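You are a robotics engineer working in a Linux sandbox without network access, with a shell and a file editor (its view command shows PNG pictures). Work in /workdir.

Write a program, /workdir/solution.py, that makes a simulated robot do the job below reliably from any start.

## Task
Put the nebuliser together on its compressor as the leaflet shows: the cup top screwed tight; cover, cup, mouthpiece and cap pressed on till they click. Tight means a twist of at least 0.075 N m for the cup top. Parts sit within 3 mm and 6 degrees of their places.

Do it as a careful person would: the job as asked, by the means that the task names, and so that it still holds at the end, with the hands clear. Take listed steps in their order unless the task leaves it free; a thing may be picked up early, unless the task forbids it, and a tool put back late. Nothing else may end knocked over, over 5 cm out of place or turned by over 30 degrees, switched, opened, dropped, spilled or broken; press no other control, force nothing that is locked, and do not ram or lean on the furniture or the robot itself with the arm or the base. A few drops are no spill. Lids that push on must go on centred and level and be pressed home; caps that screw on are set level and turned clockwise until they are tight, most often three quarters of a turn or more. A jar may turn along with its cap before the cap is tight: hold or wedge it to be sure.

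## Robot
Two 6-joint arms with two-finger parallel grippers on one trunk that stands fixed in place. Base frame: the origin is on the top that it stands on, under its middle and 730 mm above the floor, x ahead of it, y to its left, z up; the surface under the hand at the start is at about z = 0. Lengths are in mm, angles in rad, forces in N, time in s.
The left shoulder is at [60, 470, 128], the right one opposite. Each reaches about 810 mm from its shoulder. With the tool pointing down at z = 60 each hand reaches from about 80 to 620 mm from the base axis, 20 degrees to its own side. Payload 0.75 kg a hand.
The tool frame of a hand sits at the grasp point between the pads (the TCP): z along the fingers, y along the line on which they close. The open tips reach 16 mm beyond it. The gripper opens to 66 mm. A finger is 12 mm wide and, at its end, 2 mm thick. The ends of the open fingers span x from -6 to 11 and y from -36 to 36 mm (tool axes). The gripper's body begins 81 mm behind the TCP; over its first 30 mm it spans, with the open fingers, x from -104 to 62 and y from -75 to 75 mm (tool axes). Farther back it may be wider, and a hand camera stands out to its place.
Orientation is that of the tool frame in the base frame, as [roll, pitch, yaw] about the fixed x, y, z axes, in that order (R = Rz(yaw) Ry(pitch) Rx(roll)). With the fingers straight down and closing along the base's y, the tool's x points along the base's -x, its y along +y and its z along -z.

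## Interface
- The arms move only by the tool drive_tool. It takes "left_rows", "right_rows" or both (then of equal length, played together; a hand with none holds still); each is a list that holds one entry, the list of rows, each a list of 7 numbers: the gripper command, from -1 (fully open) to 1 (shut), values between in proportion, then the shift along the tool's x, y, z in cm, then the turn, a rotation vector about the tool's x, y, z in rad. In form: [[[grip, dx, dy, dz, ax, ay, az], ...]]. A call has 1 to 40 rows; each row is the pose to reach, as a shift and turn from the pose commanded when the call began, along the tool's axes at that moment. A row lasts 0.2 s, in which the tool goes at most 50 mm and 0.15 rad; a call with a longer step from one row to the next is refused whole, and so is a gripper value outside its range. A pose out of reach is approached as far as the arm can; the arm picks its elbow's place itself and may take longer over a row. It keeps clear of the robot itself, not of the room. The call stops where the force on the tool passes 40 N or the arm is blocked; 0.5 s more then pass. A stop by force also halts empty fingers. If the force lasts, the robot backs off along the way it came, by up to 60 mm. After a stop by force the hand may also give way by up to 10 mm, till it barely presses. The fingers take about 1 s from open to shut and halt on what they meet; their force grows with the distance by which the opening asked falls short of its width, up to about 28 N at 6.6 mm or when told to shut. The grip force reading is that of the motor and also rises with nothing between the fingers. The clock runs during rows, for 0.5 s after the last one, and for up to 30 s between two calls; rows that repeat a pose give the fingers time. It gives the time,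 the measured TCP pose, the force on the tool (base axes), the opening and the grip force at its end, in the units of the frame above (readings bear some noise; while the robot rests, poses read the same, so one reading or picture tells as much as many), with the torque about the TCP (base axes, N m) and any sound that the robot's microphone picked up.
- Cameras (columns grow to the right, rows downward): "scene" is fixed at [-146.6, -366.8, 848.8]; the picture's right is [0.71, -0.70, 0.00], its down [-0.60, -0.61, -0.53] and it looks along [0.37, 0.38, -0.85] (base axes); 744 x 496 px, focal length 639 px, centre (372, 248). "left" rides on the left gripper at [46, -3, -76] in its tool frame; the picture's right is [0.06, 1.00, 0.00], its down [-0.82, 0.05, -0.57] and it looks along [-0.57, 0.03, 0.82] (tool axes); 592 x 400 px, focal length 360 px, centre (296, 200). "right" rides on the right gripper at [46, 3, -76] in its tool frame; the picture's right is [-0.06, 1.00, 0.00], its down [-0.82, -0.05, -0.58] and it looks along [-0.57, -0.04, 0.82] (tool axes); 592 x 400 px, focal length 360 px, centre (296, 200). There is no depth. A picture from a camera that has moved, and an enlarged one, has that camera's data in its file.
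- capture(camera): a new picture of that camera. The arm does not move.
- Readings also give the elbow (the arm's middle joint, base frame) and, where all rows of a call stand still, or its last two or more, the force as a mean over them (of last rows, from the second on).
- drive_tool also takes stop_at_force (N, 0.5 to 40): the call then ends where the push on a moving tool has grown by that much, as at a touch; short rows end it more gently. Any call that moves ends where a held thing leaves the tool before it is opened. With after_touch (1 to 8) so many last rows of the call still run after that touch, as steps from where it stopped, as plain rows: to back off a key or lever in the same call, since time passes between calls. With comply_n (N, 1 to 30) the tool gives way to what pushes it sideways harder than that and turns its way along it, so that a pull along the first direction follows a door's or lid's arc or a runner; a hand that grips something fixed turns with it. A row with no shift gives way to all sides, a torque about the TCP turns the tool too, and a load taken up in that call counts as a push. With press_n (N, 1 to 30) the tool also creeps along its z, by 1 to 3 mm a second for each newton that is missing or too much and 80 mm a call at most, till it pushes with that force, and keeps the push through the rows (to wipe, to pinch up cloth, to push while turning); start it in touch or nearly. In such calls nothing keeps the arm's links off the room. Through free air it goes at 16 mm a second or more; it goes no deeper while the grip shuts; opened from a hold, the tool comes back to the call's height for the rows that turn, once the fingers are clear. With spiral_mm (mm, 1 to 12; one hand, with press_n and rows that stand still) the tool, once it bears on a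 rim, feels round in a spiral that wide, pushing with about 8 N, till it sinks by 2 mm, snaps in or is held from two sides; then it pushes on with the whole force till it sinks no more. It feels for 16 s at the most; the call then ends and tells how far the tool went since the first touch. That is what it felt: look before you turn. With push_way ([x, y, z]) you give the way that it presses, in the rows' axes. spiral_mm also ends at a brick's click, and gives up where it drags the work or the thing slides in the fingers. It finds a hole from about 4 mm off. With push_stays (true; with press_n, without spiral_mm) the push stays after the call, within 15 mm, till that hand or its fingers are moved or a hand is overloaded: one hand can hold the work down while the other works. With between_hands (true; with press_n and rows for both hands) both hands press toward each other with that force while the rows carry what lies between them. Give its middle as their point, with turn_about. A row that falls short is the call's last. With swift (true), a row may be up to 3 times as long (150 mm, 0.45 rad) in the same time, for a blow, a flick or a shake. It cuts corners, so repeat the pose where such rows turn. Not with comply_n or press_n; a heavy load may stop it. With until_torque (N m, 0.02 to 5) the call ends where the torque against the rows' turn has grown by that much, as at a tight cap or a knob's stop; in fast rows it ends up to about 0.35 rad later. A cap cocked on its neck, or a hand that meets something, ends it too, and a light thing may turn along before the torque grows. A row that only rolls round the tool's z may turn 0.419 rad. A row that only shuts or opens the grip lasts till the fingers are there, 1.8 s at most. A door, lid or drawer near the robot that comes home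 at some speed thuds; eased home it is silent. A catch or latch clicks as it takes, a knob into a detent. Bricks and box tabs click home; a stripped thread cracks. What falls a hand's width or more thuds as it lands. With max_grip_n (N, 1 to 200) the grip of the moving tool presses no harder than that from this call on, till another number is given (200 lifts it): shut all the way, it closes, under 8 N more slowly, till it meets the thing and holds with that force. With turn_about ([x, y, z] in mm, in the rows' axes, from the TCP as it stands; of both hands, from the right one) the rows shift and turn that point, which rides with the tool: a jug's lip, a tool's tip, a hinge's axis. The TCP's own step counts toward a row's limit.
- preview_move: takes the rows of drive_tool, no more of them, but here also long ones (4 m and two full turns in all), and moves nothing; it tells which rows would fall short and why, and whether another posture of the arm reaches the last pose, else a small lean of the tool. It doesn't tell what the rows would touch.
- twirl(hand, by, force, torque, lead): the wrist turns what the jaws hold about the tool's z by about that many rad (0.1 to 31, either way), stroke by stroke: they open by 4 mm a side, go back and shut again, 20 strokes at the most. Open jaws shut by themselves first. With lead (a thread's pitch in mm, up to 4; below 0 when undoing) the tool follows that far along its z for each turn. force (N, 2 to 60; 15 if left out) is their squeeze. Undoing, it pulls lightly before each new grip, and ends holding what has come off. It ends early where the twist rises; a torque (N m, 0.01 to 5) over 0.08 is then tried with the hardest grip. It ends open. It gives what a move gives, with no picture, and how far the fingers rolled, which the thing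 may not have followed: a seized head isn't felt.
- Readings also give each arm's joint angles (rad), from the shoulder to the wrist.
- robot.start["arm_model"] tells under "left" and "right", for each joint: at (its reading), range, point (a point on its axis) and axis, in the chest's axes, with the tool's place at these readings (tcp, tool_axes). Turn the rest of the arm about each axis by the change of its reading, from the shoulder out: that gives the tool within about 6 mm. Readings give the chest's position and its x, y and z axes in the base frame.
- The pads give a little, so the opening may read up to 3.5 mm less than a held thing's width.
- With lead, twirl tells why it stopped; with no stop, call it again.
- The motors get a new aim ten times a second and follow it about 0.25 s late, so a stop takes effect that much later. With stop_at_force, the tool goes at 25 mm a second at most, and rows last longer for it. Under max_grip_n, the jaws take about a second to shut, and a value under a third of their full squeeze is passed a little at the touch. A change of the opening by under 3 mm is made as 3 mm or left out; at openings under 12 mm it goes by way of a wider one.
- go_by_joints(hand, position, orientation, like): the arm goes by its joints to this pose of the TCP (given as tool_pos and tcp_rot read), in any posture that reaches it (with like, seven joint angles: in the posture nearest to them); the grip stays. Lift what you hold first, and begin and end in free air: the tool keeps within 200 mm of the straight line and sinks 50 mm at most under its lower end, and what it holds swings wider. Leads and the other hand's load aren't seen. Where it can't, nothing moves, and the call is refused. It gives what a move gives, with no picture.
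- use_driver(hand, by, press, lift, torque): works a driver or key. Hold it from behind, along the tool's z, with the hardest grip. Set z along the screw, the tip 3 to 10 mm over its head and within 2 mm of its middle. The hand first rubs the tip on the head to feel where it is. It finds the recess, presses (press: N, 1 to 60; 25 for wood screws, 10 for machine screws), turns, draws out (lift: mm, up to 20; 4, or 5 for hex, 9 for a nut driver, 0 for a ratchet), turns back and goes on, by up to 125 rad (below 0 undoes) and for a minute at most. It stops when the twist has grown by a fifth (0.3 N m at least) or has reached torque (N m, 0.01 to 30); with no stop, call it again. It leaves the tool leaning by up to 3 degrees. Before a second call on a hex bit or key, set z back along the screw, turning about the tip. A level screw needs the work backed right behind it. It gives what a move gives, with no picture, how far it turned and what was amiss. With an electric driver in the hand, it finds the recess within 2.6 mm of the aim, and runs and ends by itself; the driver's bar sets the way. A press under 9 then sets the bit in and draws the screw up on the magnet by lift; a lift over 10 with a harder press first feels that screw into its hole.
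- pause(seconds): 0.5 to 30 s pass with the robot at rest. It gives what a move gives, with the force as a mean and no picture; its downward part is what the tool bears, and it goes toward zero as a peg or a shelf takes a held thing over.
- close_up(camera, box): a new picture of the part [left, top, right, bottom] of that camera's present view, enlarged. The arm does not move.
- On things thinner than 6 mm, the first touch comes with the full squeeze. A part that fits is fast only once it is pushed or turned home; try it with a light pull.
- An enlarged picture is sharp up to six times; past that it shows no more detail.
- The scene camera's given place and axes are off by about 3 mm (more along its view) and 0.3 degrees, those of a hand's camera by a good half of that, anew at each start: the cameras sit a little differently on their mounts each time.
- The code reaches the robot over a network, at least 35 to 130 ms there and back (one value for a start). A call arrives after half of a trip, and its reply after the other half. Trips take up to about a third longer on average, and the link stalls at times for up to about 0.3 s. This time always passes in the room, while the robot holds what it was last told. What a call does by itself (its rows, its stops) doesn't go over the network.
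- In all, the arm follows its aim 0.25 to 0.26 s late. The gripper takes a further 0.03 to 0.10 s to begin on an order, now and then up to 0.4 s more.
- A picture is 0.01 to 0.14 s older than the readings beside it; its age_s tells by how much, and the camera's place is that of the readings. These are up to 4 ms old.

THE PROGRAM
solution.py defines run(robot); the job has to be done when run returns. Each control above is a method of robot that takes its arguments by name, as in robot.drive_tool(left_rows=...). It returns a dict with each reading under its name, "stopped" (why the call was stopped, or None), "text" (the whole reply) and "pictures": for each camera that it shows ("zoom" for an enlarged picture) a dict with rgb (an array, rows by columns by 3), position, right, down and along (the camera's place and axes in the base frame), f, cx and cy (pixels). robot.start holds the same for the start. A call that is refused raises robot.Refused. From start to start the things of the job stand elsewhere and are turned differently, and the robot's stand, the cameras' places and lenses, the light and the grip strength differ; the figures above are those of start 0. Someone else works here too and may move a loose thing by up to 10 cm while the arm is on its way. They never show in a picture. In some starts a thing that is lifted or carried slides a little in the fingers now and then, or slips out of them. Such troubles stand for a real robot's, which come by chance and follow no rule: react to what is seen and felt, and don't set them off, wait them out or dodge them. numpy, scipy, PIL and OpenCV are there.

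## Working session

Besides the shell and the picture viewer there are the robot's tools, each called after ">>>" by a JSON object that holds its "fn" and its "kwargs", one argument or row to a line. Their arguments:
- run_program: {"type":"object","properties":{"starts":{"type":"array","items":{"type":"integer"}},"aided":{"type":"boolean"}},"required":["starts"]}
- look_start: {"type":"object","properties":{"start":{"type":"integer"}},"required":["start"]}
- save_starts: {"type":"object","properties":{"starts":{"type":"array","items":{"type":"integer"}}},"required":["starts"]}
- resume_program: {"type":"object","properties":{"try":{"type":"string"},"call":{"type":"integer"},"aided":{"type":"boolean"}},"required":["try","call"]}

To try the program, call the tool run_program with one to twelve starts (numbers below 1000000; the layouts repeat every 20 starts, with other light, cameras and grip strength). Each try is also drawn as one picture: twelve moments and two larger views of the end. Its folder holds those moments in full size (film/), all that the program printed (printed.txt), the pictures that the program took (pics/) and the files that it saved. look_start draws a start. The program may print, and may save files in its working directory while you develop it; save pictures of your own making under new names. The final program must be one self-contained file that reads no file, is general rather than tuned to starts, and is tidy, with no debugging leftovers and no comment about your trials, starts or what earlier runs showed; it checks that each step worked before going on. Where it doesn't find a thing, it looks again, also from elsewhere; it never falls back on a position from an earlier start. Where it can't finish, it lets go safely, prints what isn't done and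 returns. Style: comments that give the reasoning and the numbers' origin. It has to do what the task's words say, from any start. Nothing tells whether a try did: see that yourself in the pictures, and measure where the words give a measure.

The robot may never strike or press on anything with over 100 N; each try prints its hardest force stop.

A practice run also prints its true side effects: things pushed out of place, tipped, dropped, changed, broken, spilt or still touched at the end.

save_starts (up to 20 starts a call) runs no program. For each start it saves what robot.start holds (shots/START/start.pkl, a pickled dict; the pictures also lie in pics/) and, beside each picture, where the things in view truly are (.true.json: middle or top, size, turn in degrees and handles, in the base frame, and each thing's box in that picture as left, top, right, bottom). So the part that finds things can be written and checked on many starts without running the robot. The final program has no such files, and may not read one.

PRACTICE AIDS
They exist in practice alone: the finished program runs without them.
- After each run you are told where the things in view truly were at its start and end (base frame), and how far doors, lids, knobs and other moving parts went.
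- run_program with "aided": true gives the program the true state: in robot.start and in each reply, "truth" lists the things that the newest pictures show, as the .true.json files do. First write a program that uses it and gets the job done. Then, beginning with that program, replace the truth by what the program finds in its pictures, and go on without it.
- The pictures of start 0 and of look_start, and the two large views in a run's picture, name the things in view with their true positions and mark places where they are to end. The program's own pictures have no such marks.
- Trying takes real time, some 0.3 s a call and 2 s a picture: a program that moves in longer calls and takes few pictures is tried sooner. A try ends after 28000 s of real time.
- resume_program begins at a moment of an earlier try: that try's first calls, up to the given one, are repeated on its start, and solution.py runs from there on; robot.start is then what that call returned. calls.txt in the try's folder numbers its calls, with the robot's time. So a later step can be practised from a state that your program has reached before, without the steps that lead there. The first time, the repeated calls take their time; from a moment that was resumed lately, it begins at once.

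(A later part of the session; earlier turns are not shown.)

View /workdir/pics/m.png

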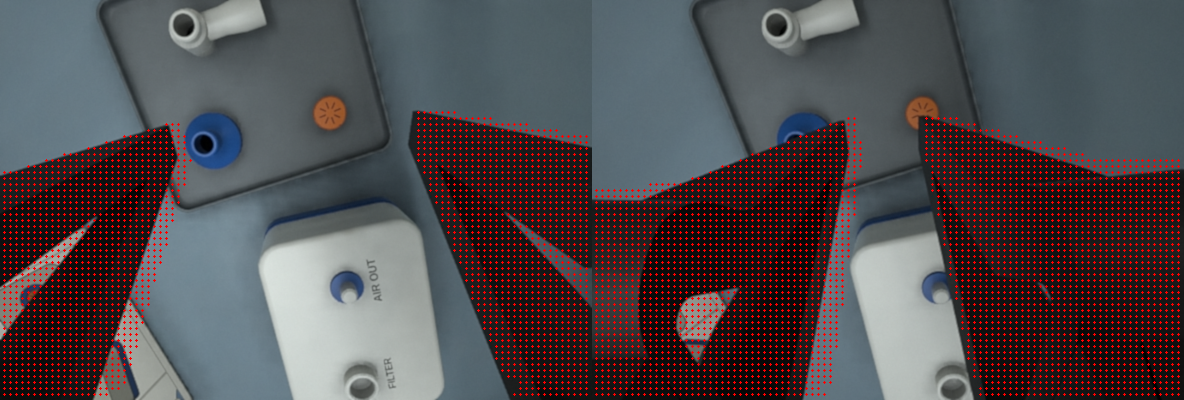

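```bash
cd /workdir && ls -la . src dev runs && cat build.sh && cat src/10_geometry.py src/20_things.py
```

```text
.:
total 52
drwxr-xr-x  8 agent agent 4096 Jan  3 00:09 .
drwxr-xr-x 22 root  root  4096 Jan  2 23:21 ..
-rw-r--r--  1 agent agent   92 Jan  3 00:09 build.sh
drwxr-xr-x  2 agent agent 4096 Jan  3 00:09 dev
-rw-r--r--  1 agent agent  595 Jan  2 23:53 mont.py
drwxr-xr-x  2 agent agent 4096 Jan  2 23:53 pics
drwxr-xr-x 16 agent agent 4096 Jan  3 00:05 runs
drwxr-xr-x 22 agent agent 4096 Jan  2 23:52 shots
-rw-r--r--  1 agent agent 4268 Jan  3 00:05 solution.py
drwxr-xr-x  2 agent agent 4096 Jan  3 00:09 src
drwxr-xr-x  3 agent agent 4096 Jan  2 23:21 start0

dev:
total 84
drwxr-xr-x 2 agent agent  4096 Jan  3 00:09 .
drwxr-xr-x 8 agent agent  4096 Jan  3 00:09 ..
-rw-r--r-- 1 agent agent 18931 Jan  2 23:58 cal004.pkl
-rw-r--r-- 1 agent agent  1915 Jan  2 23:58 cal1.py
-rw-r--r-- 1 agent agent  2676 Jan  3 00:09 debug.py
-rw-r--r-- 1 agent agent  2482 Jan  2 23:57 dims1.py
-rw-r--r-- 1 agent agent  2969 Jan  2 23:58 dims2.py
-rw-r--r-- 1 agent agent   824 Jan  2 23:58 fr1.py
-rw-r--r-- 1 agent agent  1231 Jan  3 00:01 fr2.py
-rw-r--r-- 1 agent agent   510 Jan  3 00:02 fr3.py
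-rw-r--r-- 1 agent agent  1739 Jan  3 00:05 fr4.py
-rw-r--r-- 1 agent agent  1257 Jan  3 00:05 fr5.py
-rw-r--r-- 1 agent agent  1364 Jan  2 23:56 prof.py
-rw-r--r-- 1 agent agent  1469 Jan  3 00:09 t_comp.py
-rw-r--r-- 1 agent agent  3771 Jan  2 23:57 vis0.py
-rw-r--r-- 1 agent agent  1651 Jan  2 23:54 x_base.py
-rw-r--r-- 1 agent agent   875 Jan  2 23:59 x_kin.py

runs:
total 64
drwxr-xr-x 16 agent agent 4096 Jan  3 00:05 .
drwxr-xr-x  8 agent agent 4096 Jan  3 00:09 ..
drwxr-xr-x  3 agent agent 4096 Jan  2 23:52 002_start1
drwxr-xr-x  4 agent agent 4096 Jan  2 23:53 003_start18
drwxr-xr-x  4 agent agent 4096 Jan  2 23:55 004_start8
drwxr-xr-x  4 agent agent 4096 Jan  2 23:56 005_start1
drwxr-xr-x  4 agent agent 4096 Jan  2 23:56 005_start13
drwxr-xr-x  4 agent agent 4096 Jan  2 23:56 005_start14
drwxr-xr-x  4 agent agent 4096 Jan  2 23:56 005_start17
drwxr-xr-x  4 agent agent 4096 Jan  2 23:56 005_start7
drwxr-xr-x  4 agent agent 4096 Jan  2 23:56 005_start8
drwxr-xr-x  4 agent agent 4096 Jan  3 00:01 006_start18
drwxr-xr-x  4 agent agent 4096 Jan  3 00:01 006_start7
drwxr-xr-x  4 agent agent 4096 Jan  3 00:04 007_start18
drwxr-xr-x  4 agent agent 4096 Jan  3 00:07 008_start14
drwxr-xr-x  4 agent agent 4096 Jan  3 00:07 008_start18

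src:
total 48
drwxr-xr-x 2 agent agent  4096 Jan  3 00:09 .
drwxr-xr-x 8 agent agent  4096 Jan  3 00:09 ..
-rw-r--r-- 1 agent agent  5623 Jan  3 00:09 10_geometry.py
-rw-r--r-- 1 agent agent  4000 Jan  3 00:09 20_things.py
-rw-r--r-- 1 agent agent  9686 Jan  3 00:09 30_vision.py
-rw-r--r-- 1 agent agent 12712 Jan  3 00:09 40_arm.py
#!/bin/bash
cd /workdir; cat src/[0-9]*.py "$@" > solution.py; python3 -c "import solution"
"""Assemble the nebuliser on its compressor, in the order of the leaflet.

The arms are soft and their readings are off by degrees, while the fits leave
about a millimetre.  So the hand cameras do the measuring: wire models of the
things are fitted to the edges in the pictures.  Each arm first calibrates
itself on the compressor; then each part is found, picked up, measured in the
fingers, lined up over its seat, pushed or screwed home, and inspected.

Lengths are in mm, angles in rad, forces in N.  A pose is a 4 x 4 matrix.
"""
from collections import namedtuple
from dataclasses import dataclass
from itertools import product

import cv2
import numpy as np
from numpy.linalg import inv, norm
from scipy.optimize import least_squares
from scipy.spatial import ConvexHull
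from scipy.spatial.transform import Rotation

DEG = np.pi / 180


class Trouble(Exception):
    """A step has not worked; the message says what was seen or felt."""


# ----------------------------------------------------------------- geometry

def pose(rotation=None, position=(0, 0, 0)):
    matrix = np.eye(4)
    if rotation is not None:
        matrix[:3, :3] = rotation
    matrix[:3, 3] = position
    return matrix


def shifted(x=0.0, y=0.0, z=0.0):
    return pose(position=(x, y, z))


def turned(x=0.0, y=0.0, z=0.0):
    """The pose that turns by the rotation vector (x, y, z)."""
    return pose(cv2.Rodrigues(np.array([x, y, z], float))[0])


def turn_of(matrix):
    return Rotation.from_matrix(matrix[:3, :3]).as_rotvec()


def heading_of(matrix):
    return np.arctan2(matrix[1, 0], matrix[0, 0])


def tilt_of(matrix):
    return np.arccos(np.clip(matrix[2, 2], -1, 1))


def wrapped(angle):
    return (angle + np.pi) % (2 * np.pi) - np.pi


def carried(matrix, points):
    return np.asarray(points, float) @ matrix[:3, :3].T + matrix[:3, 3]


def difference(goal, now):
    """The shift and the turn (base axes) that lead from now to goal."""
    return np.r_[goal[:3, 3] - now[:3, 3], turn_of(goal @ inv(now))]


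def steps(reach, step):
    return np.arange(-reach, reach + step / 2, step)


# -------------------------------------------------------------- wire models

def circle(radius, z, x=0.0, y=0.0):
    angles = np.linspace(0, 2 * np.pi, 48, endpoint=False)
    return np.c_[x + radius * np.cos(angles), y + radius * np.sin(angles), np.full(48, z)]


def lathed(*profile, x=0.0, y=0.0):
    """The corners of a round body with the given (radius, height) profile."""
    return np.vstack([circle(radius, z, x, y) for radius, z in profile])


class Shape:
    """Convex bodies and further visible rings, cut into short bits of edge.

    Each bit knows the normals of the two faces that meet in it, which tell
    whether it is an outline or a crease as seen from a given place.
    """

    BIT = 2.0                    # length of a bit
    CREASE = np.cos(25 * DEG)    # flatter folds only stand for a smooth surface

    def __init__(self, bodies, rings=(), clear=(), above=-np.inf):
        self.solids = []
        edges = []
        for index, corners in enumerate([*bodies, *clear]):
            hull = ConvexHull(corners)
            if index < len(bodies):
                self.solids.append(np.unique(hull.equations.round(5), axis=0))
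            normals = hull.equations[:, :3]
            for face, corner in product(range(len(normals)), range(3)):
                other = hull.neighbors[face, corner]
                if other > face and normals[face] @ normals[other] < 0.99999:
                    ends = hull.points[np.delete(hull.simplices[face], corner)]
                    edges.append((*ends, normals[face], normals[other]))
        for ring in rings:       # opposite normals: an outline from everywhere
            edges += [(a, b, (0, 0, 1), (0, 0, -1)) for a, b in zip(ring, np.roll(ring, 1, 0))]
        bits = []
        for a, b, one, other in edges:
            count = max(1, round(norm(b - a) / self.BIT))
            bits += [(a + (b - a) * (k + 0.5) / count, (b - a) / count, one, other)
                     for k in range(count)]
        self.bits = np.array([bit for bit in bits if bit[0][2] > above])

    @classmethod
    def joined(cls, *placed):
        """One shape out of several (shape, pose) pairs."""
        whole = cls([])
        whole.solids = [planes @ inv(at) for shape, at in placed for planes in shape.solids]
        whole.bits = np.vstack([shape.bits @ at[:3, :3].T + np.outer([1, 0, 0, 0], at[:3, 3])
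                                for shape, at in placed])
        return whole

    def hides(self, points, eye, margin=-0.08):
        """Which points lie behind the bodies, these grown by margin."""
        hidden = np.zeros(len(points), bool)
        for planes in self.solids:
            start = points @ planes[:, :3].T + planes[:, 3] - margin
            slope = planes[:, :3] @ eye + planes[:, 3] - margin - start
            crossing = -start / np.where(slope == 0, 1e-9, slope)
            enters = np.where(slope < 0, crossing, 0).max(1, initial=0)
            leaves = np.where(slope >= 0, crossing, 1).min(1, initial=1)
            hidden |= enters < leaves
        return hidden

    def edges(self, eye):
        """The middles and spans of the bits that show from eye."""
        middle, span, one, other = self.bits.transpose(1, 0, 2)
        front_one = ((eye - middle) * one).sum(1) > 0
        front_other = ((eye - middle) * other).sum(1) > 0
        shows = (front_one != front_other) | (front_one & ((one * other).sum(1) < self.CREASE))
        shows[shows] = ~self.hides(middle[shows], eye)
        return middle[shows], span[shows]


# ---------------------------------------------------------------- the things
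# All dimensions are measured on enlarged pictures.  A thing's frame has its
# origin in the middle of its foot, with z up.  The compressor's x runs from
# the filter socket toward the air outlet; its labelled front faces -y.

SOCKET = dict(x=-44.8, y=4.9)
OUTLET = dict(x=39.9, y=0.0)
DECK = 80.0          # height of the compressor's top
TRAY = 4.0           # height of a tray's floor


def housing():
    """168 x 128 mm, with corners of radius 20.4 and a top edge of radius 5."""
    quarter = np.linspace(0, np.pi / 2, 9)
    profile = [(20.4, 20.0)] + [(15.4 + 5 * np.cos(a), DECK - 5 + 5 * np.sin(a)) for a in quarter]
    return np.array([(sx * (63.6 + r * np.cos(a)), sy * (43.6 + r * np.sin(a)), z)
                     for (r, z), a, sx, sy in product(profile, quarter, (-1, 1), (-1, 1))])


def spout_section(out, half_width, half_height):
    """An oval of the mouthpiece's spout, which points along -y."""
    ring = circle(1.0, 0.0)
    return np.c_[half_width * ring[:, 0], np.full(len(ring), -out), 29 + half_height * ring[:, 1]]


COMPRESSOR = Shape([housing(),
                    lathed((14, 80), (14, 90.8), (12.8, 92), **SOCKET),
                    lathed((13, 80), (13, 84), **OUTLET),
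                    lathed((6, 84), (6, 96.5), (4.5, 98), **OUTLET)],
                   rings=[circle(10, 92, **SOCKET)], above=30)

# The finger on the tool's +y side with the gripper shut: blade and knuckle.
FINGER = np.array([[(x, y, 16) for x in (-2.5, 7.5) for y in (0, 2)]
                   + [(x, y, -38) for x in (-22, 19) for y in (4.5, 24)],
                   [(x, y, -43) for x in (-24, 25) for y in (5, 26)]
                   + [(x, y, -62) for x in (-30, 35) for y in (6, 26)]], float)


def fingers(gap):
    return Shape([(body + (0, gap / 2, 0)) * (1, side, 1) for body in FINGER for side in (1, -1)])


@dataclass(eq=False)
class Part:
    name: str
    shape: Shape
    colour: str
    height: float
    radius: float         # at its widest
    grip_height: float    # where the fingertips take it
    grip_width: float
    seat: np.ndarray      # its place in the compressor's frame
    meets: float          # this far over the seat its foot meets its counterpart
    fit: str              # "loose", "click" or "screw"
    round: bool = True


FILTER = Part(
    "air filter", Shape([lathed((8.5, 0), (9.5, 1), (9.5, 21), (8.5, 22))]),
    "white", 22, 9.5, 16, 19, shifted(**SOCKET, z=80), 12, "loose")
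COVER = Part(
    "filter cover", Shape([lathed((16.9, 0), (17, 26), (16, 27))]),
    "blue", 27, 17, 15, 34, shifted(**SOCKET, z=80), 12, "click")
CUP = Part(
    "cup", Shape([lathed((4.5, 24), (4.5, 39), (2.2, 46))],
                 rings=[circle(18.5, 56), circle(21, 56)],
                 clear=[lathed((11, 0), (11, 16)), lathed((11, 16), (21, 22), (21, 56))]),
    "clear", 56, 21, 42, 42, shifted(**OUTLET, z=84), 14, "click")
BAFFLE = Part(
    "baffle", Shape([lathed((9.5, 0), (9.5, 24), (6, 27)), lathed((6, 27), (6, 48.5), (4.5, 50))]),
    "teal", 50, 9.5, 40, 12, shifted(**OUTLET, z=108), 22, "loose")
CUP_TOP = Part(
    "cup top", Shape([lathed((24.4, 0), (24.5, 15), (11, 26)),
                      lathed((11, 26), (11, 44.8), (9.8, 46))], rings=[circle(8, 46)]),
    "blue", 46, 24.5, 7, 49, shifted(**OUTLET, z=128), 12, "screw")
MOUTHPIECE = Part(
    "mouthpiece", Shape([lathed((14, 0), (14, 40)), lathed((11, 40), (11, 49), (10, 50)),
                         np.r_[spout_section(10, 10, 9), spout_section(30, 11, 8)],
                         np.r_[spout_section(30, 11, 8), spout_section(58, 13, 7.5)]],
                        rings=[circle(8, 50)]),
    "white", 50, 14, 45, 22, shifted(**OUTLET, z=156), 18, "click", round=False)
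CAP = Part(
    "valve cap", Shape([lathed((14, 0), (14, 14), (13, 15))]),
    "orange", 15, 14, 7, 28, shifted(**OUTLET, z=196), 10, "click")

LEAFLET_ORDER = (FILTER, COVER, CUP, BAFFLE, CUP_TOP, MOUTHPIECE, CAP)
```

```bash
cd /workdir && cat src/30_vision.py
```

```text
# -------------------------------------------------------------------- vision

class View:
    """A picture, the pose of its camera, and what stands in its way.

    screens are (shape, pose) pairs; edges behind them are not looked for.
    """

    def __init__(self, picture, camera, screens=()):
        self.camera, self.screens = camera, list(screens)
        self.f = picture["f"]
        self.centre = np.array([picture["cx"], picture["cy"]]) - 0.5    # as array indices
        self.image = cv2.GaussianBlur(picture["rgb"].astype(np.float32), (0, 0), 0.8)
        self.size = np.array(self.image.shape[1::-1])
        # Most of a picture is plain, so the median step in it is its grain.
        self.grain = np.median(norm(self.image[::4, 2:] - self.image[::4, :-2], axis=2)) + 0.5

    def pixels(self, points):
        local = (points - self.camera[:3, 3]) @ self.camera[:3, :3]
        return self.centre + self.f * local[..., :2] / np.maximum(local[..., 2:], 1.0)

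    def ground(self, pixel, height):
        """The point at that height which shows in that pixel."""
        ray = self.camera[:3, :3] @ np.r_[(pixel - self.centre) / self.f, 1]
        return self.camera[:3, 3] + ray * (height - self.camera[2, 3]) / min(ray[2], -0.05)

    def scale(self, point):
        """Pixels per mm near a point."""
        return self.f / max((point - self.camera[:3, 3]) @ self.camera[:3, 2], 30.0)

    def shows(self, points):
        pixels = self.pixels(points)
        free = ((pixels > 3) & (pixels < self.size - 4)).all(1)
        for shape, at in self.screens:
            free &= ~shape.hides(carried(inv(at), points),
                                 carried(inv(at), self.camera[:3, 3]), margin=1.0)
        return free

    def edges(self, shape, at):
        """The bits of a shape at that pose which show, in the shape's frame."""
        middle, span = shape.edges(carried(inv(at), self.camera[:3, 3]))
        free = self.shows(carried(at, middle))
        return middle[free], span[free]

    def across(self, at, middle, span):
        """The bits' unit normals and lengths in the picture."""
        along = (self.pixels(carried(at, middle + span / 2))
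                 - self.pixels(carried(at, middle - span / 2)))
        length = norm(along, axis=1) + 1e-9
        return along[:, ::-1] * (1, -1) / length[:, None], length

    def directions(self, blur):
        """The direction of the edges near each pixel, as a doubled angle.

        Edges well above the grain all count alike, whatever the light.
        """
        smooth = cv2.GaussianBlur(self.image, (0, 0), max(blur / 2, 0.3))
        dx, dy = (cv2.Sobel(smooth, -1, k, 1 - k, scale=0.25) for k in (1, 0))
        xx, yy, xy = (dx * dx).sum(2), (dy * dy).sum(2), (dx * dy).sum(2)
        faint = (6 + 2 * self.grain) / max(blur / 2, 1)
        field = np.dstack([xx - yy, 2 * xy]) / (xx + yy + faint ** 2)[..., None]
        return cv2.GaussianBlur(field.astype(np.float32), (0, 0), blur / 2)

    def nearest_edges(self, pixels, normals, reach):
        """How far along each normal the likeliest edge lies, and if there is one."""
        offsets = steps(np.ceil(reach) + 2, 0.5)
        line = pixels[:, None] + normals[:, None] * offsets[:, None]
        sideways = (normals[:, ::-1] * (1, -1))[:, None]
        colours = sum(sampled(self.image, line + k * sideways) for k in (-2, 0, 2)) / 3
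        rise = norm(colours[:, 4:] - colours[:, :-4], axis=2)
        before, here, after = rise[:, :-2], rise[:, 1:-1], rise[:, 2:]
        offsets = offsets[3:-3]
        peak = (here >= before) & (here > after) & (here > 2 + 1.8 * self.grain)
        merit = peak * np.sqrt(here) * np.exp(-(offsets / reach) ** 2)
        best = np.arange(len(pixels)), merit.argmax(1)
        bend = np.minimum(before[best] - 2 * here[best] + after[best], -1e-6)
        between = np.clip(0.25 * (before[best] - after[best]) / bend, -0.5, 0.5)
        return offsets[best[1]] + between, peak[best]

    def coloured(self, colour):
        """How much each pixel has a part's colour, from 0 to 1.

        The dyed parts are far more saturated than the bluish table, and the
        white ones are brighter than the table and the trays.
        """
        red, green, blue = (self.image + 4).transpose(2, 0, 1)
        if colour == "blue":
            degree = np.minimum((1 - red / blue - 0.45) / 0.1, (1 - green / blue - 0.2) / 0.1)
        elif colour == "teal":
            degree = np.minimum((1 - red / green - 0.3) / 0.1, (green / blue - 0.82) / 0.08)
        elif colour == "orange":
            degree = (1 - blue / red - 0.3) / 0.15
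        else:
            darkest, lightest = self.image.min(2) + 4, self.image.max(2) + 4
            degree = (darkest / lightest - 0.62) / 0.1
            if colour == "white":
                around = cv2.medianBlur(np.minimum(darkest, 255).astype(np.uint8), 101)
                degree = np.minimum(degree, (darkest / (around + 1.0) - 1.05) / 0.2)
        return np.clip(degree, 0, 1).astype(np.float32)


def sampled(image, pixels):
    pixels = pixels.astype(np.float32)
    return cv2.remap(image, pixels[..., 0], pixels[..., 1], cv2.INTER_LINEAR,
                     borderMode=cv2.BORDER_REPLICATE)


def scan(view, field, shape, guess, poses):
    """How well the shape's edges lie on the picture's, for poses near guess."""
    middle, span = view.edges(shape, guess)
    if len(middle) < 15:
        return np.zeros(len(poses))
    thin = slice(None, None, 1 + len(middle) // 200)
    middle, span = middle[thin], span[thin]
    normals, length = view.across(guess, middle, span)
    wanted = np.c_[normals[:, 0] ** 2 - normals[:, 1] ** 2, 2 * normals.prod(1)]
    points = middle @ poses[:, :3, :3].transpose(0, 2, 1) + poses[:, None, :3, 3]
    return (sampled(field, view.pixels(points)) * wanted).sum(2) @ length / length.sum()


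Fit = namedtuple("Fit", "pose support")     # support: share of the edges that were found


def fit(views, shape, guess, reach, expected, slack):
    """Pull a shape's edges onto those in the views, from up to reach mm away.

    slack says how far the pose may lie from the expected one: standard
    deviations of a shift along, then a turn about, the shape's own axes.
    """
    at, support = guess, 0.0
    for window in np.r_[np.geomspace(reach, 0.35, 6), 0.35]:
        slopes, misses, weights, widths, total = [], [], [], [], 0.0
        for view in views:
            middle, span = view.edges(shape, at)
            if len(middle) < 10:
                continue
            points = carried(at, middle)
            scale = view.scale(points.mean(0))
            pixels = view.pixels(points)
            normals, length = view.across(at, middle, span)
            width = max(window * scale, 1.5)
            offset, found = view.nearest_edges(pixels, normals, width)
            # How a bit moves across itself in the picture when the shape moves.
            pull = np.stack([((view.pixels(points + 0.01 * axis) - pixels) * normals).sum(1)
                             for axis in at[:3, :3].T], 1) / 0.01
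            weight = np.minimum(length / scale / Shape.BIT, 1)
            total += weight.sum()
            # An edge is known to 0.7 px, the model's dimensions to 0.15 mm.
            doubt = np.hypot(0.7, 0.15 * scale)
            slopes.append(np.c_[pull, np.cross(middle, pull)][found] / doubt)
            misses.append(offset[found] / doubt)
            weights.append(weight[found])
            widths.append(np.full(found.sum(), width / doubt))
        if total < 8:
            return Fit(at, 0.0)
        slope, miss, weight, width = map(np.concatenate, (slopes, misses, weights, widths))
        back = difference(inv(at) @ expected, np.eye(4))
        firmness = np.diag(1 / np.square(slack))
        move = np.zeros(6)
        for _ in range(5):       # reweighting: stray edges lose their say
            say = slope.T * weight / (1 + (3 * (miss - slope @ move) / width) ** 2)
            move = np.linalg.solve(say @ slope + firmness, say @ miss + firmness @ back)
        support = weight[abs(miss - slope @ move) < 0.7 * width].sum() / total
        at = at @ shifted(*move[:3]) @ turned(*move[3:])
    return Fit(at, support)


def find_compressor(view):
    """The compressor's pose, or None; the camera's may be off by 6 degrees.

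    The blue disc of the outlet gives the place, the outline the heading.
    """
    _, _, stats, middles = cv2.connectedComponentsWithStats(
        (view.coloured("blue") > 0.5).astype(np.uint8))
    best = Fit(None, 0.5)
    for (_, _, width, height, _), pixel in zip(stats[1:], middles[1:]):
        disc = view.ground(pixel, 84)
        scale = view.scale(disc)
        if not 17 < max(width, height) / scale < 36:      # the disc is 26 mm wide
            continue
        field = view.directions(5 * scale)
        ray = (disc - view.camera[:3, 3]) / norm(disc - view.camera[:3, 3])
        trials = []
        for heading in np.arange(0, 360, 30) * DEG:
            near = [shifted(*disc + depth * ray) @ turned(z=heading + extra)
                    @ inv(shifted(**OUTLET, z=84))
                    for depth, extra in product((0, -15, 15), np.roll(steps(15, 3), 6) * DEG)]
            merit = scan(view, field, COMPRESSOR, near[0], np.array(near))
            trials.append((merit.max(), near[merit.argmax()]))
        guess = max(trials, key=lambda trial: trial[0])[1]
        slack = [30, 30, 30, 0.1, 0.1, 0.1]
        rough = fit([view], COMPRESSOR, guess, 10, guess, slack)
        found = fit([view], COMPRESSOR, rough.pose, 5, guess, slack)
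        if found.support > best.support:
            best = found
    return best.pose
```

```bash
cd /workdir && cat src/40_arm.py dev/debug.py
```

```text
# ------------------------------------------------------------------ the arms

TIPS = np.array([2.5, 0.0, 15.0])    # between the fingertips, in the tool's frame
WIDE = 66.0                          # the gripper's full opening
# Torque per rad of lag, shoulder to wrist, in N mm.
STIFFNESS = np.array([43, 265, 227, 10, 37, 10]) * 1e3


def hand_at(tips, heading, lean):
    """The tool's pose with the fingers pointing down, leaning toward heading.

    They close level and across the heading; the camera looks along it.
    """
    down = pose(np.diag([-1.0, 1.0, -1.0]))
    return shifted(*tips) @ turned(z=heading) @ down @ turned(y=-lean) @ shifted(*-TIPS)


def camera_of(picture):
    axes = np.array([picture["right"], picture["down"], picture["along"]]).T
    return pose(Rotation.from_matrix(axes).as_matrix(), picture["position"])


class Arm:
    """One arm.  Poses passed in and out are true ones, as far as calibrated.

    self.errors holds what calibrate() finds: six joint offsets, the bending
    of three links under their weight, and the camera's shift and turn.
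    """

    def __init__(self, robot, side):
        self.robot, self.side = robot, side
        model = robot.start["arm_model"][side]
        chest = pose(np.transpose(robot.start["chest axes"]), robot.start["chest position"])
        self.joints = [k for k, (low, high) in enumerate(model["range"]) if high > low]
        self.axes = np.array(model["axis"])[self.joints] @ chest[:3, :3].T
        self.pivots = carried(chest, model["point"])[self.joints]
        self.rest = np.array(model["at"])[self.joints]
        self.limits = np.array(model["range"])[self.joints].T
        tool_axes = Rotation.from_matrix(np.transpose(model["tool_axes"])).as_matrix()
        self.rest_tool = chest @ pose(tool_axes, model["tcp"])
        self.shoulder = self.pivots[1]
        self.wrist = carried(inv(self.rest_tool), self.pivots[4])     # in the tool's frame
        self.errors = np.zeros(15)
        self.opening = WIDE
        self.play = np.zeros(6)      # where each joint is in its friction band, -1 to 1
        self.heard = []
        self.read(robot.start)
        self.aim = self.reading
        self.mount = inv(self.reading) @ camera_of(robot.start["pictures"][side])

    # kinematics

    def chain(self, angles):
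        """The tool's pose at these joint angles, and the Jacobian."""
        link, axes, pivots = np.eye(4), [], []
        for axis, pivot, angle in zip(self.axes, self.pivots, angles - self.rest):
            axes.append(link[:3, :3] @ axis)
            pivots.append(carried(link, pivot))
            link = link @ shifted(*pivot) @ turned(*axis * angle) @ shifted(*-pivot)
        tool = link @ self.rest_tool
        return tool, np.c_[np.cross(axes, tool[:3, 3] - pivots), axes].T

    def unchain(self, goal, angles):
        """The joint angles near those given that bring the tool to goal."""
        for _ in range(40):
            tool, jacobian = self.chain(angles)
            change = np.linalg.lstsq(jacobian, difference(goal, tool), rcond=None)[0]
            angles = angles + change / max(1, abs(change).max() / 0.4)
            if abs(change).max() < 1e-6:
                return angles
        raise Trouble(f"a pose is out of the {self.side} arm's reach")

    def misreading(self, angles, errors):
        """By how much the true joint angles exceed those read."""
        lever = -self.chain(angles)[1][2]      # of a weight at the tool, about each joint
        upper, fore, hand = errors[6:9]
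        return errors[:6] + lever * [0, upper / 400, fore / 300, hand / 200, hand / 200, 0]

    def true_tool(self, angles, errors):
        return self.chain(angles + self.misreading(angles, errors))[0]

    def true_mount(self, errors):
        return shifted(*errors[9:12]) @ self.mount @ turned(*errors[12:])

    @property
    def tool(self):
        return self.true_tool(self.angles, self.errors)

    def stretch(self, goal):
        """The distance from the shoulder to the wrist; 606 mm is a straight arm."""
        return norm(carried(goal, self.wrist) - self.shoulder)

    def bearing(self, point):
        return np.arctan2(point[1] - self.shoulder[1], point[0] - self.shoulder[0])

    def solve(self, goal, near=None):
        """The readings at which the tool is truly at goal, elbow up."""
        if near is None:
            swing = self.bearing(carried(goal, self.wrist)) - self.bearing(self.pivots[4])
            near = self.rest.copy()
            near[0] += swing * self.axes[0, 2]
            near[5] += heading_of(inv(self.chain(near)[0]) @ goal) * self.roll_sense
            angles = wrapped(self.unchain(goal, near))
        else:
            angles = self.unchain(goal, near)
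        rough = angles - self.misreading(angles, self.errors)
        return angles - self.misreading(rough, self.errors)

    @property
    def roll_sense(self):
        """1 if the last joint counts up as the tool turns about its z, else -1."""
        return np.sign(self.axes[5] @ self.rest_tool[:3, 2])

    def reaches(self, goal, stretch=575):
        """Whether goal is well away from joint limits, a straight arm and a straight wrist."""
        if not 170 < self.stretch(goal) < stretch:
            return False
        try:
            angles = self.solve(goal)
        except Trouble:
            return False
        low, high = self.limits
        return angles[4] > 0.45 and (angles > low + 0.12).all() and (angles < high - 0.12).all()

    # moving

    def read(self, reply):
        turn = Rotation.from_euler("xyz", reply[f"{self.side}_tcp_rot"]).as_matrix()
        self.reading = pose(turn, reply[f"{self.side}_tool_pos"])
        # The pose is given more finely than the angles are.
        self.angles = self.unchain(self.reading,
                                   np.array(reply[f"{self.side}_joint angles"])[self.joints])
        self.gap = reply[f"{self.side}_finger_gap"]
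        self.force = np.array(reply[f"{self.side}_force"])
        self.torque = np.array(reply[f"{self.side}_wrist_torque"])
        self.heard += [line for line in reply["text"].splitlines() if "click" in line]

    def drive(self, aims, **options):
        """Command these poses, one a row; tells why the call stopped, if it did."""
        rows = []
        for aim in aims:
            change = inv(self.aim) @ aim
            rows.append([1 - 2 * self.opening / WIDE, *change[:3, 3] / 10, *turn_of(change)])
        reply = self.robot.drive_tool(**{f"{self.side}_rows": [np.array(rows).tolist()]}, **options)
        self.read(reply)
        self.aim = self.reading if reply["stopped"] else aims[-1]
        return reply["stopped"]

    def grip(self, opening, **options):
        self.opening = float(np.clip(opening, 0, WIDE))
        self.drive([self.aim] * 3, **options)

    def sag_and_band(self, angles):
        """The middle and half width of the band by which each joint trails its aim.

        Measured by moving the joints to and fro; at the shoulder both grow
        with the lever of the arm's weight.
        """
        out = norm((carried(self.chain(angles)[0], self.wrist) - self.shoulder)[:2])
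        return (np.array([0, -0.044 * out, -7, 0, -1.5, 0]) / 1000,
                np.array([1, 0.025 * out, 5, 1, 1, 1]) / 1000)

    def go_by_joints(self, goal):
        """A rough move through free air, after which the commanded pose is known."""
        self.read(self.robot.go_by_joints(
            hand=self.side, position=goal[:3, 3].tolist(),
            orientation=Rotation.from_matrix(goal[:3, :3]).as_euler("xyz").tolist()))
        self.aim = goal

    def travel(self, goal, pace=30.0):
        """Go to goal in a straight line, to within a few mm, pace mm a row.

        The hand turns as the joints would, which keeps them within their limits.
        """
        start, end = self.angles, self.solve(goal)
        here, there = self.chain(start)[0][:3, 3], self.chain(end)[0][:3, 3]
        # Easing in and out makes the longest row half as long again as the mean.
        turning = sum(norm(turn_of(inv(self.chain(start + (end - start) * k / 8)[0])
                                   @ self.chain(start + (end - start) * (k + 1) / 8)[0]))
                      for k in range(8))
        count = int(1.5 * max(norm(there - here) / pace, turning / 0.12)) + 2
        extra = self.unchain(self.aim, start) - start
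        aims, before = [], start
        for share in np.arange(1, count + 1) / count:
            eased = share * share * (3 - 2 * share)
            angles = start + (end - start) * eased
            angles = self.unchain(pose(self.chain(angles)[0][:3, :3],
                                       here + (there - here) * eased), angles)
            sag, band = self.sag_and_band(angles)
            self.play = np.clip(self.play + (angles - before) / 0.002, -1, 1)
            extra += np.clip(sag + self.play * band - extra, -0.015, 0.015)
            aims.append(self.chain(angles + extra)[0])
            before = angles
        aims.append(aims[-1])
        for first in range(0, len(aims), 20):      # 20 rows stay under half a turn
            stopped = self.drive(aims[first:first + 20])
            if stopped:
                raise Trouble(stopped)

    def nudge(self, goal, push=0.0):
        """Shift the aim by what is missing to a nearby goal, and press push N harder down.

        A joint that has to turn back is first taken across its friction band.
        """
        start = self.angles
        missing = self.solve(goal, start) - start
        band = self.sag_and_band(start)[1]
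        way = np.where(abs(missing) > 0.0015, np.sign(missing), self.play)
        change = missing + (way - self.play) * band - push * self.chain(start)[1][2] / STIFFNESS
        aimed = self.unchain(self.aim, start)
        count = 1 + int(abs(missing).max() / 0.02)
        stopped = self.drive([self.chain(aimed + change - missing * k / count)[0]
                              for k in range(count - 1, -1, -1)])
        moved = self.angles - start
        self.play = np.where(abs(moved) > 0.003, np.sign(moved), way)
        if stopped:
            raise Trouble(stopped)

    def settle(self, goal, within=0.8):
        """Nudge until the fingertips are that near to where goal has them."""
        for _ in range(8):
            if norm(carried(goal, TIPS) - carried(self.tool, TIPS)) < within:
                break
            self.nudge(goal)

    # seeing

    def look(self, around=None):
        """A view from the hand's camera, enlarged on some points if they are given."""
        camera = self.tool @ self.true_mount(self.errors)
        if around is None:
            picture = self.robot.capture(camera=self.side)["pictures"][self.side]
        else:
            whole = View(self.robot.start["pictures"][self.side], camera)
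            pixels = np.clip(whole.pixels(around), 0, whole.size)
            # Enlarging more than four times only spreads the edges' grain.
            half = whole.size / 2 * np.clip((np.ptp(pixels, axis=0) / whole.size).max(), 0.25, 1)
            middle = np.clip((pixels.min(0) + pixels.max(0)) / 2, half, whole.size - half)
            box = [int(round(edge)) for edge in (*middle - half, *middle + half)]
            picture = self.robot.close_up(camera=self.side, box=box)["pictures"]["zoom"]
        return View(picture, camera, [(fingers(self.gap), self.tool)])

    def calibrate(self, sightings):
        """Fit self.errors to (angles, compressor's pose in the camera's frame) pairs.

        The compressor stands level on the table; its pose is returned.
        """
        # The likely sizes of the errors, after the robot's description.
        likely = np.r_[[1.5 * DEG] * 3, [3 * DEG] * 3, [0.5 * DEG] * 3, [1.2] * 3, [0.2 * DEG] * 3]
        deck = shifted(z=DECK)

        def standing(values):
            return shifted(*values[15:17]) @ turned(z=values[17])

        def misfits(values):
            errors = values[:15] * likely
            misses = [difference(self.true_tool(angles, errors) @ self.true_mount(errors)
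                                 @ seen @ deck, standing(values) @ deck)
                      / np.repeat([0.3, 0.15 * DEG], 3) for angles, seen in sightings]
            return np.r_[np.ravel(misses), values[:15]]

        angles, seen = sightings[-1]
        guess = self.true_tool(angles, self.errors) @ self.true_mount(self.errors) @ seen
        best = least_squares(misfits, np.r_[self.errors / likely, guess[:2, 3], heading_of(guess)],
                             loss="soft_l1", f_scale=2.0, x_scale="jac")
        self.errors = best.x[:15] * likely
        return standing(best.x), abs(best.fun[:-15]).max()




# ======================= DEBUG TAIL =======================
import pickle as _pk, time as _time, traceback as _tb
_LOG=[]; _FITS=[]; _N=[0]
class _Spy:
    def __init__(s,robot): s._r=robot; s.start=robot.start; s.Refused=robot.Refused; s.last=robot.start; s.t=0
    def __getattr__(s,name):
        f=getattr(s._r,name)
        def g(**kw):
            r=f(**kw); _N[0]+=1
            _LOG.append((name,kw,{k:v for k,v in r.items() if k!='pictures'}))
            for p in r.get('pictures',{}).values(): p['n']=_N[0]
            if 'time' in r: s.last=r; s.t=r['time']
            if r.get('truth'): s.truth={**getattr(s,'truth',{}),**{t['name']:t for t in r['truth']}}
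            extra=[l for l in r['text'].splitlines() if not l.startswith(('time','left_','right_','chest','left joints','right joints','taken')) and 'times; it has' not in l]
            if extra: print('   !!',_N[0],name,extra)
            return r
        return g
_vi=View.__init__
def _vinit(s,picture,camera,screens=()):
    _vi(s,picture,camera,screens); s.picture=picture
View.__init__=_vinit
_fit=fit
def overlay(v,shape,at):
    im=cv2.resize(v.picture['rgb'],None,fx=1.5,fy=1.5,interpolation=cv2.INTER_CUBIC)
    for p in (v.pixels(carried(at,v.edges(shape,at)[0]))+.5)*1.5-.5:
        cv2.circle(im,tuple(np.round(p*8).astype(int)),7,(255,0,0),-1,cv2.LINE_AA,3)
    return im
def fit(views,shape,guess,reach,expected,slack):
    r=_fit(views,shape,guess,reach,expected,slack)
    name=next((p.name.replace(' ','') for p in LEAFLET_ORDER if p.shape is shape),'comp')
    for v in views:
        im=overlay(v,shape,r.pose); cv2.putText(im,'%.2f'%r.support,(5,50),0,.8,(255,255,0),2)
        key=(v.picture.get('n',0),name)
        if r.support>=_BEST.get(key,0): _BEST[key]=r.support; cv2.imwrite('o%04d_%s.jpg'%key,im[:,:,::-1])
        _PICS[key[0]]={**v.picture,'rgb':cv2.imencode('.png',v.picture['rgb'])[1]} if key[0] not in _PICS else _PICS[key[0]]
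    _FITS.append(dict(name=name,views=[(v.picture.get('n',0),v.camera,[(s.solids,a) for s,a in v.screens]) for v in views],guess=guess,reach=reach,expected=expected,slack=slack,pose=r.pose,support=r.support))
    return r
_BEST={}; _PICS={}
def say(*a):
    print('[%d]'%_N[0],*[np.round(x,2) if isinstance(x,(np.ndarray,float)) else x for x in a])
_run=run
def run(robot):
    np.set_printoptions(suppress=True,linewidth=200,precision=2)
    t=_time.process_time(); w=_time.time()
    try: _run(_Spy(robot))
    except Exception: _tb.print_exc(file=__import__('sys').stdout)
    _pk.dump(dict(log=_LOG,fits=_FITS,pics=_PICS,start=robot.start),open('log.pkl','wb'))
    print('cpu %.0f wall %.0f'%(_time.process_time()-t,_time.time()-w))
```

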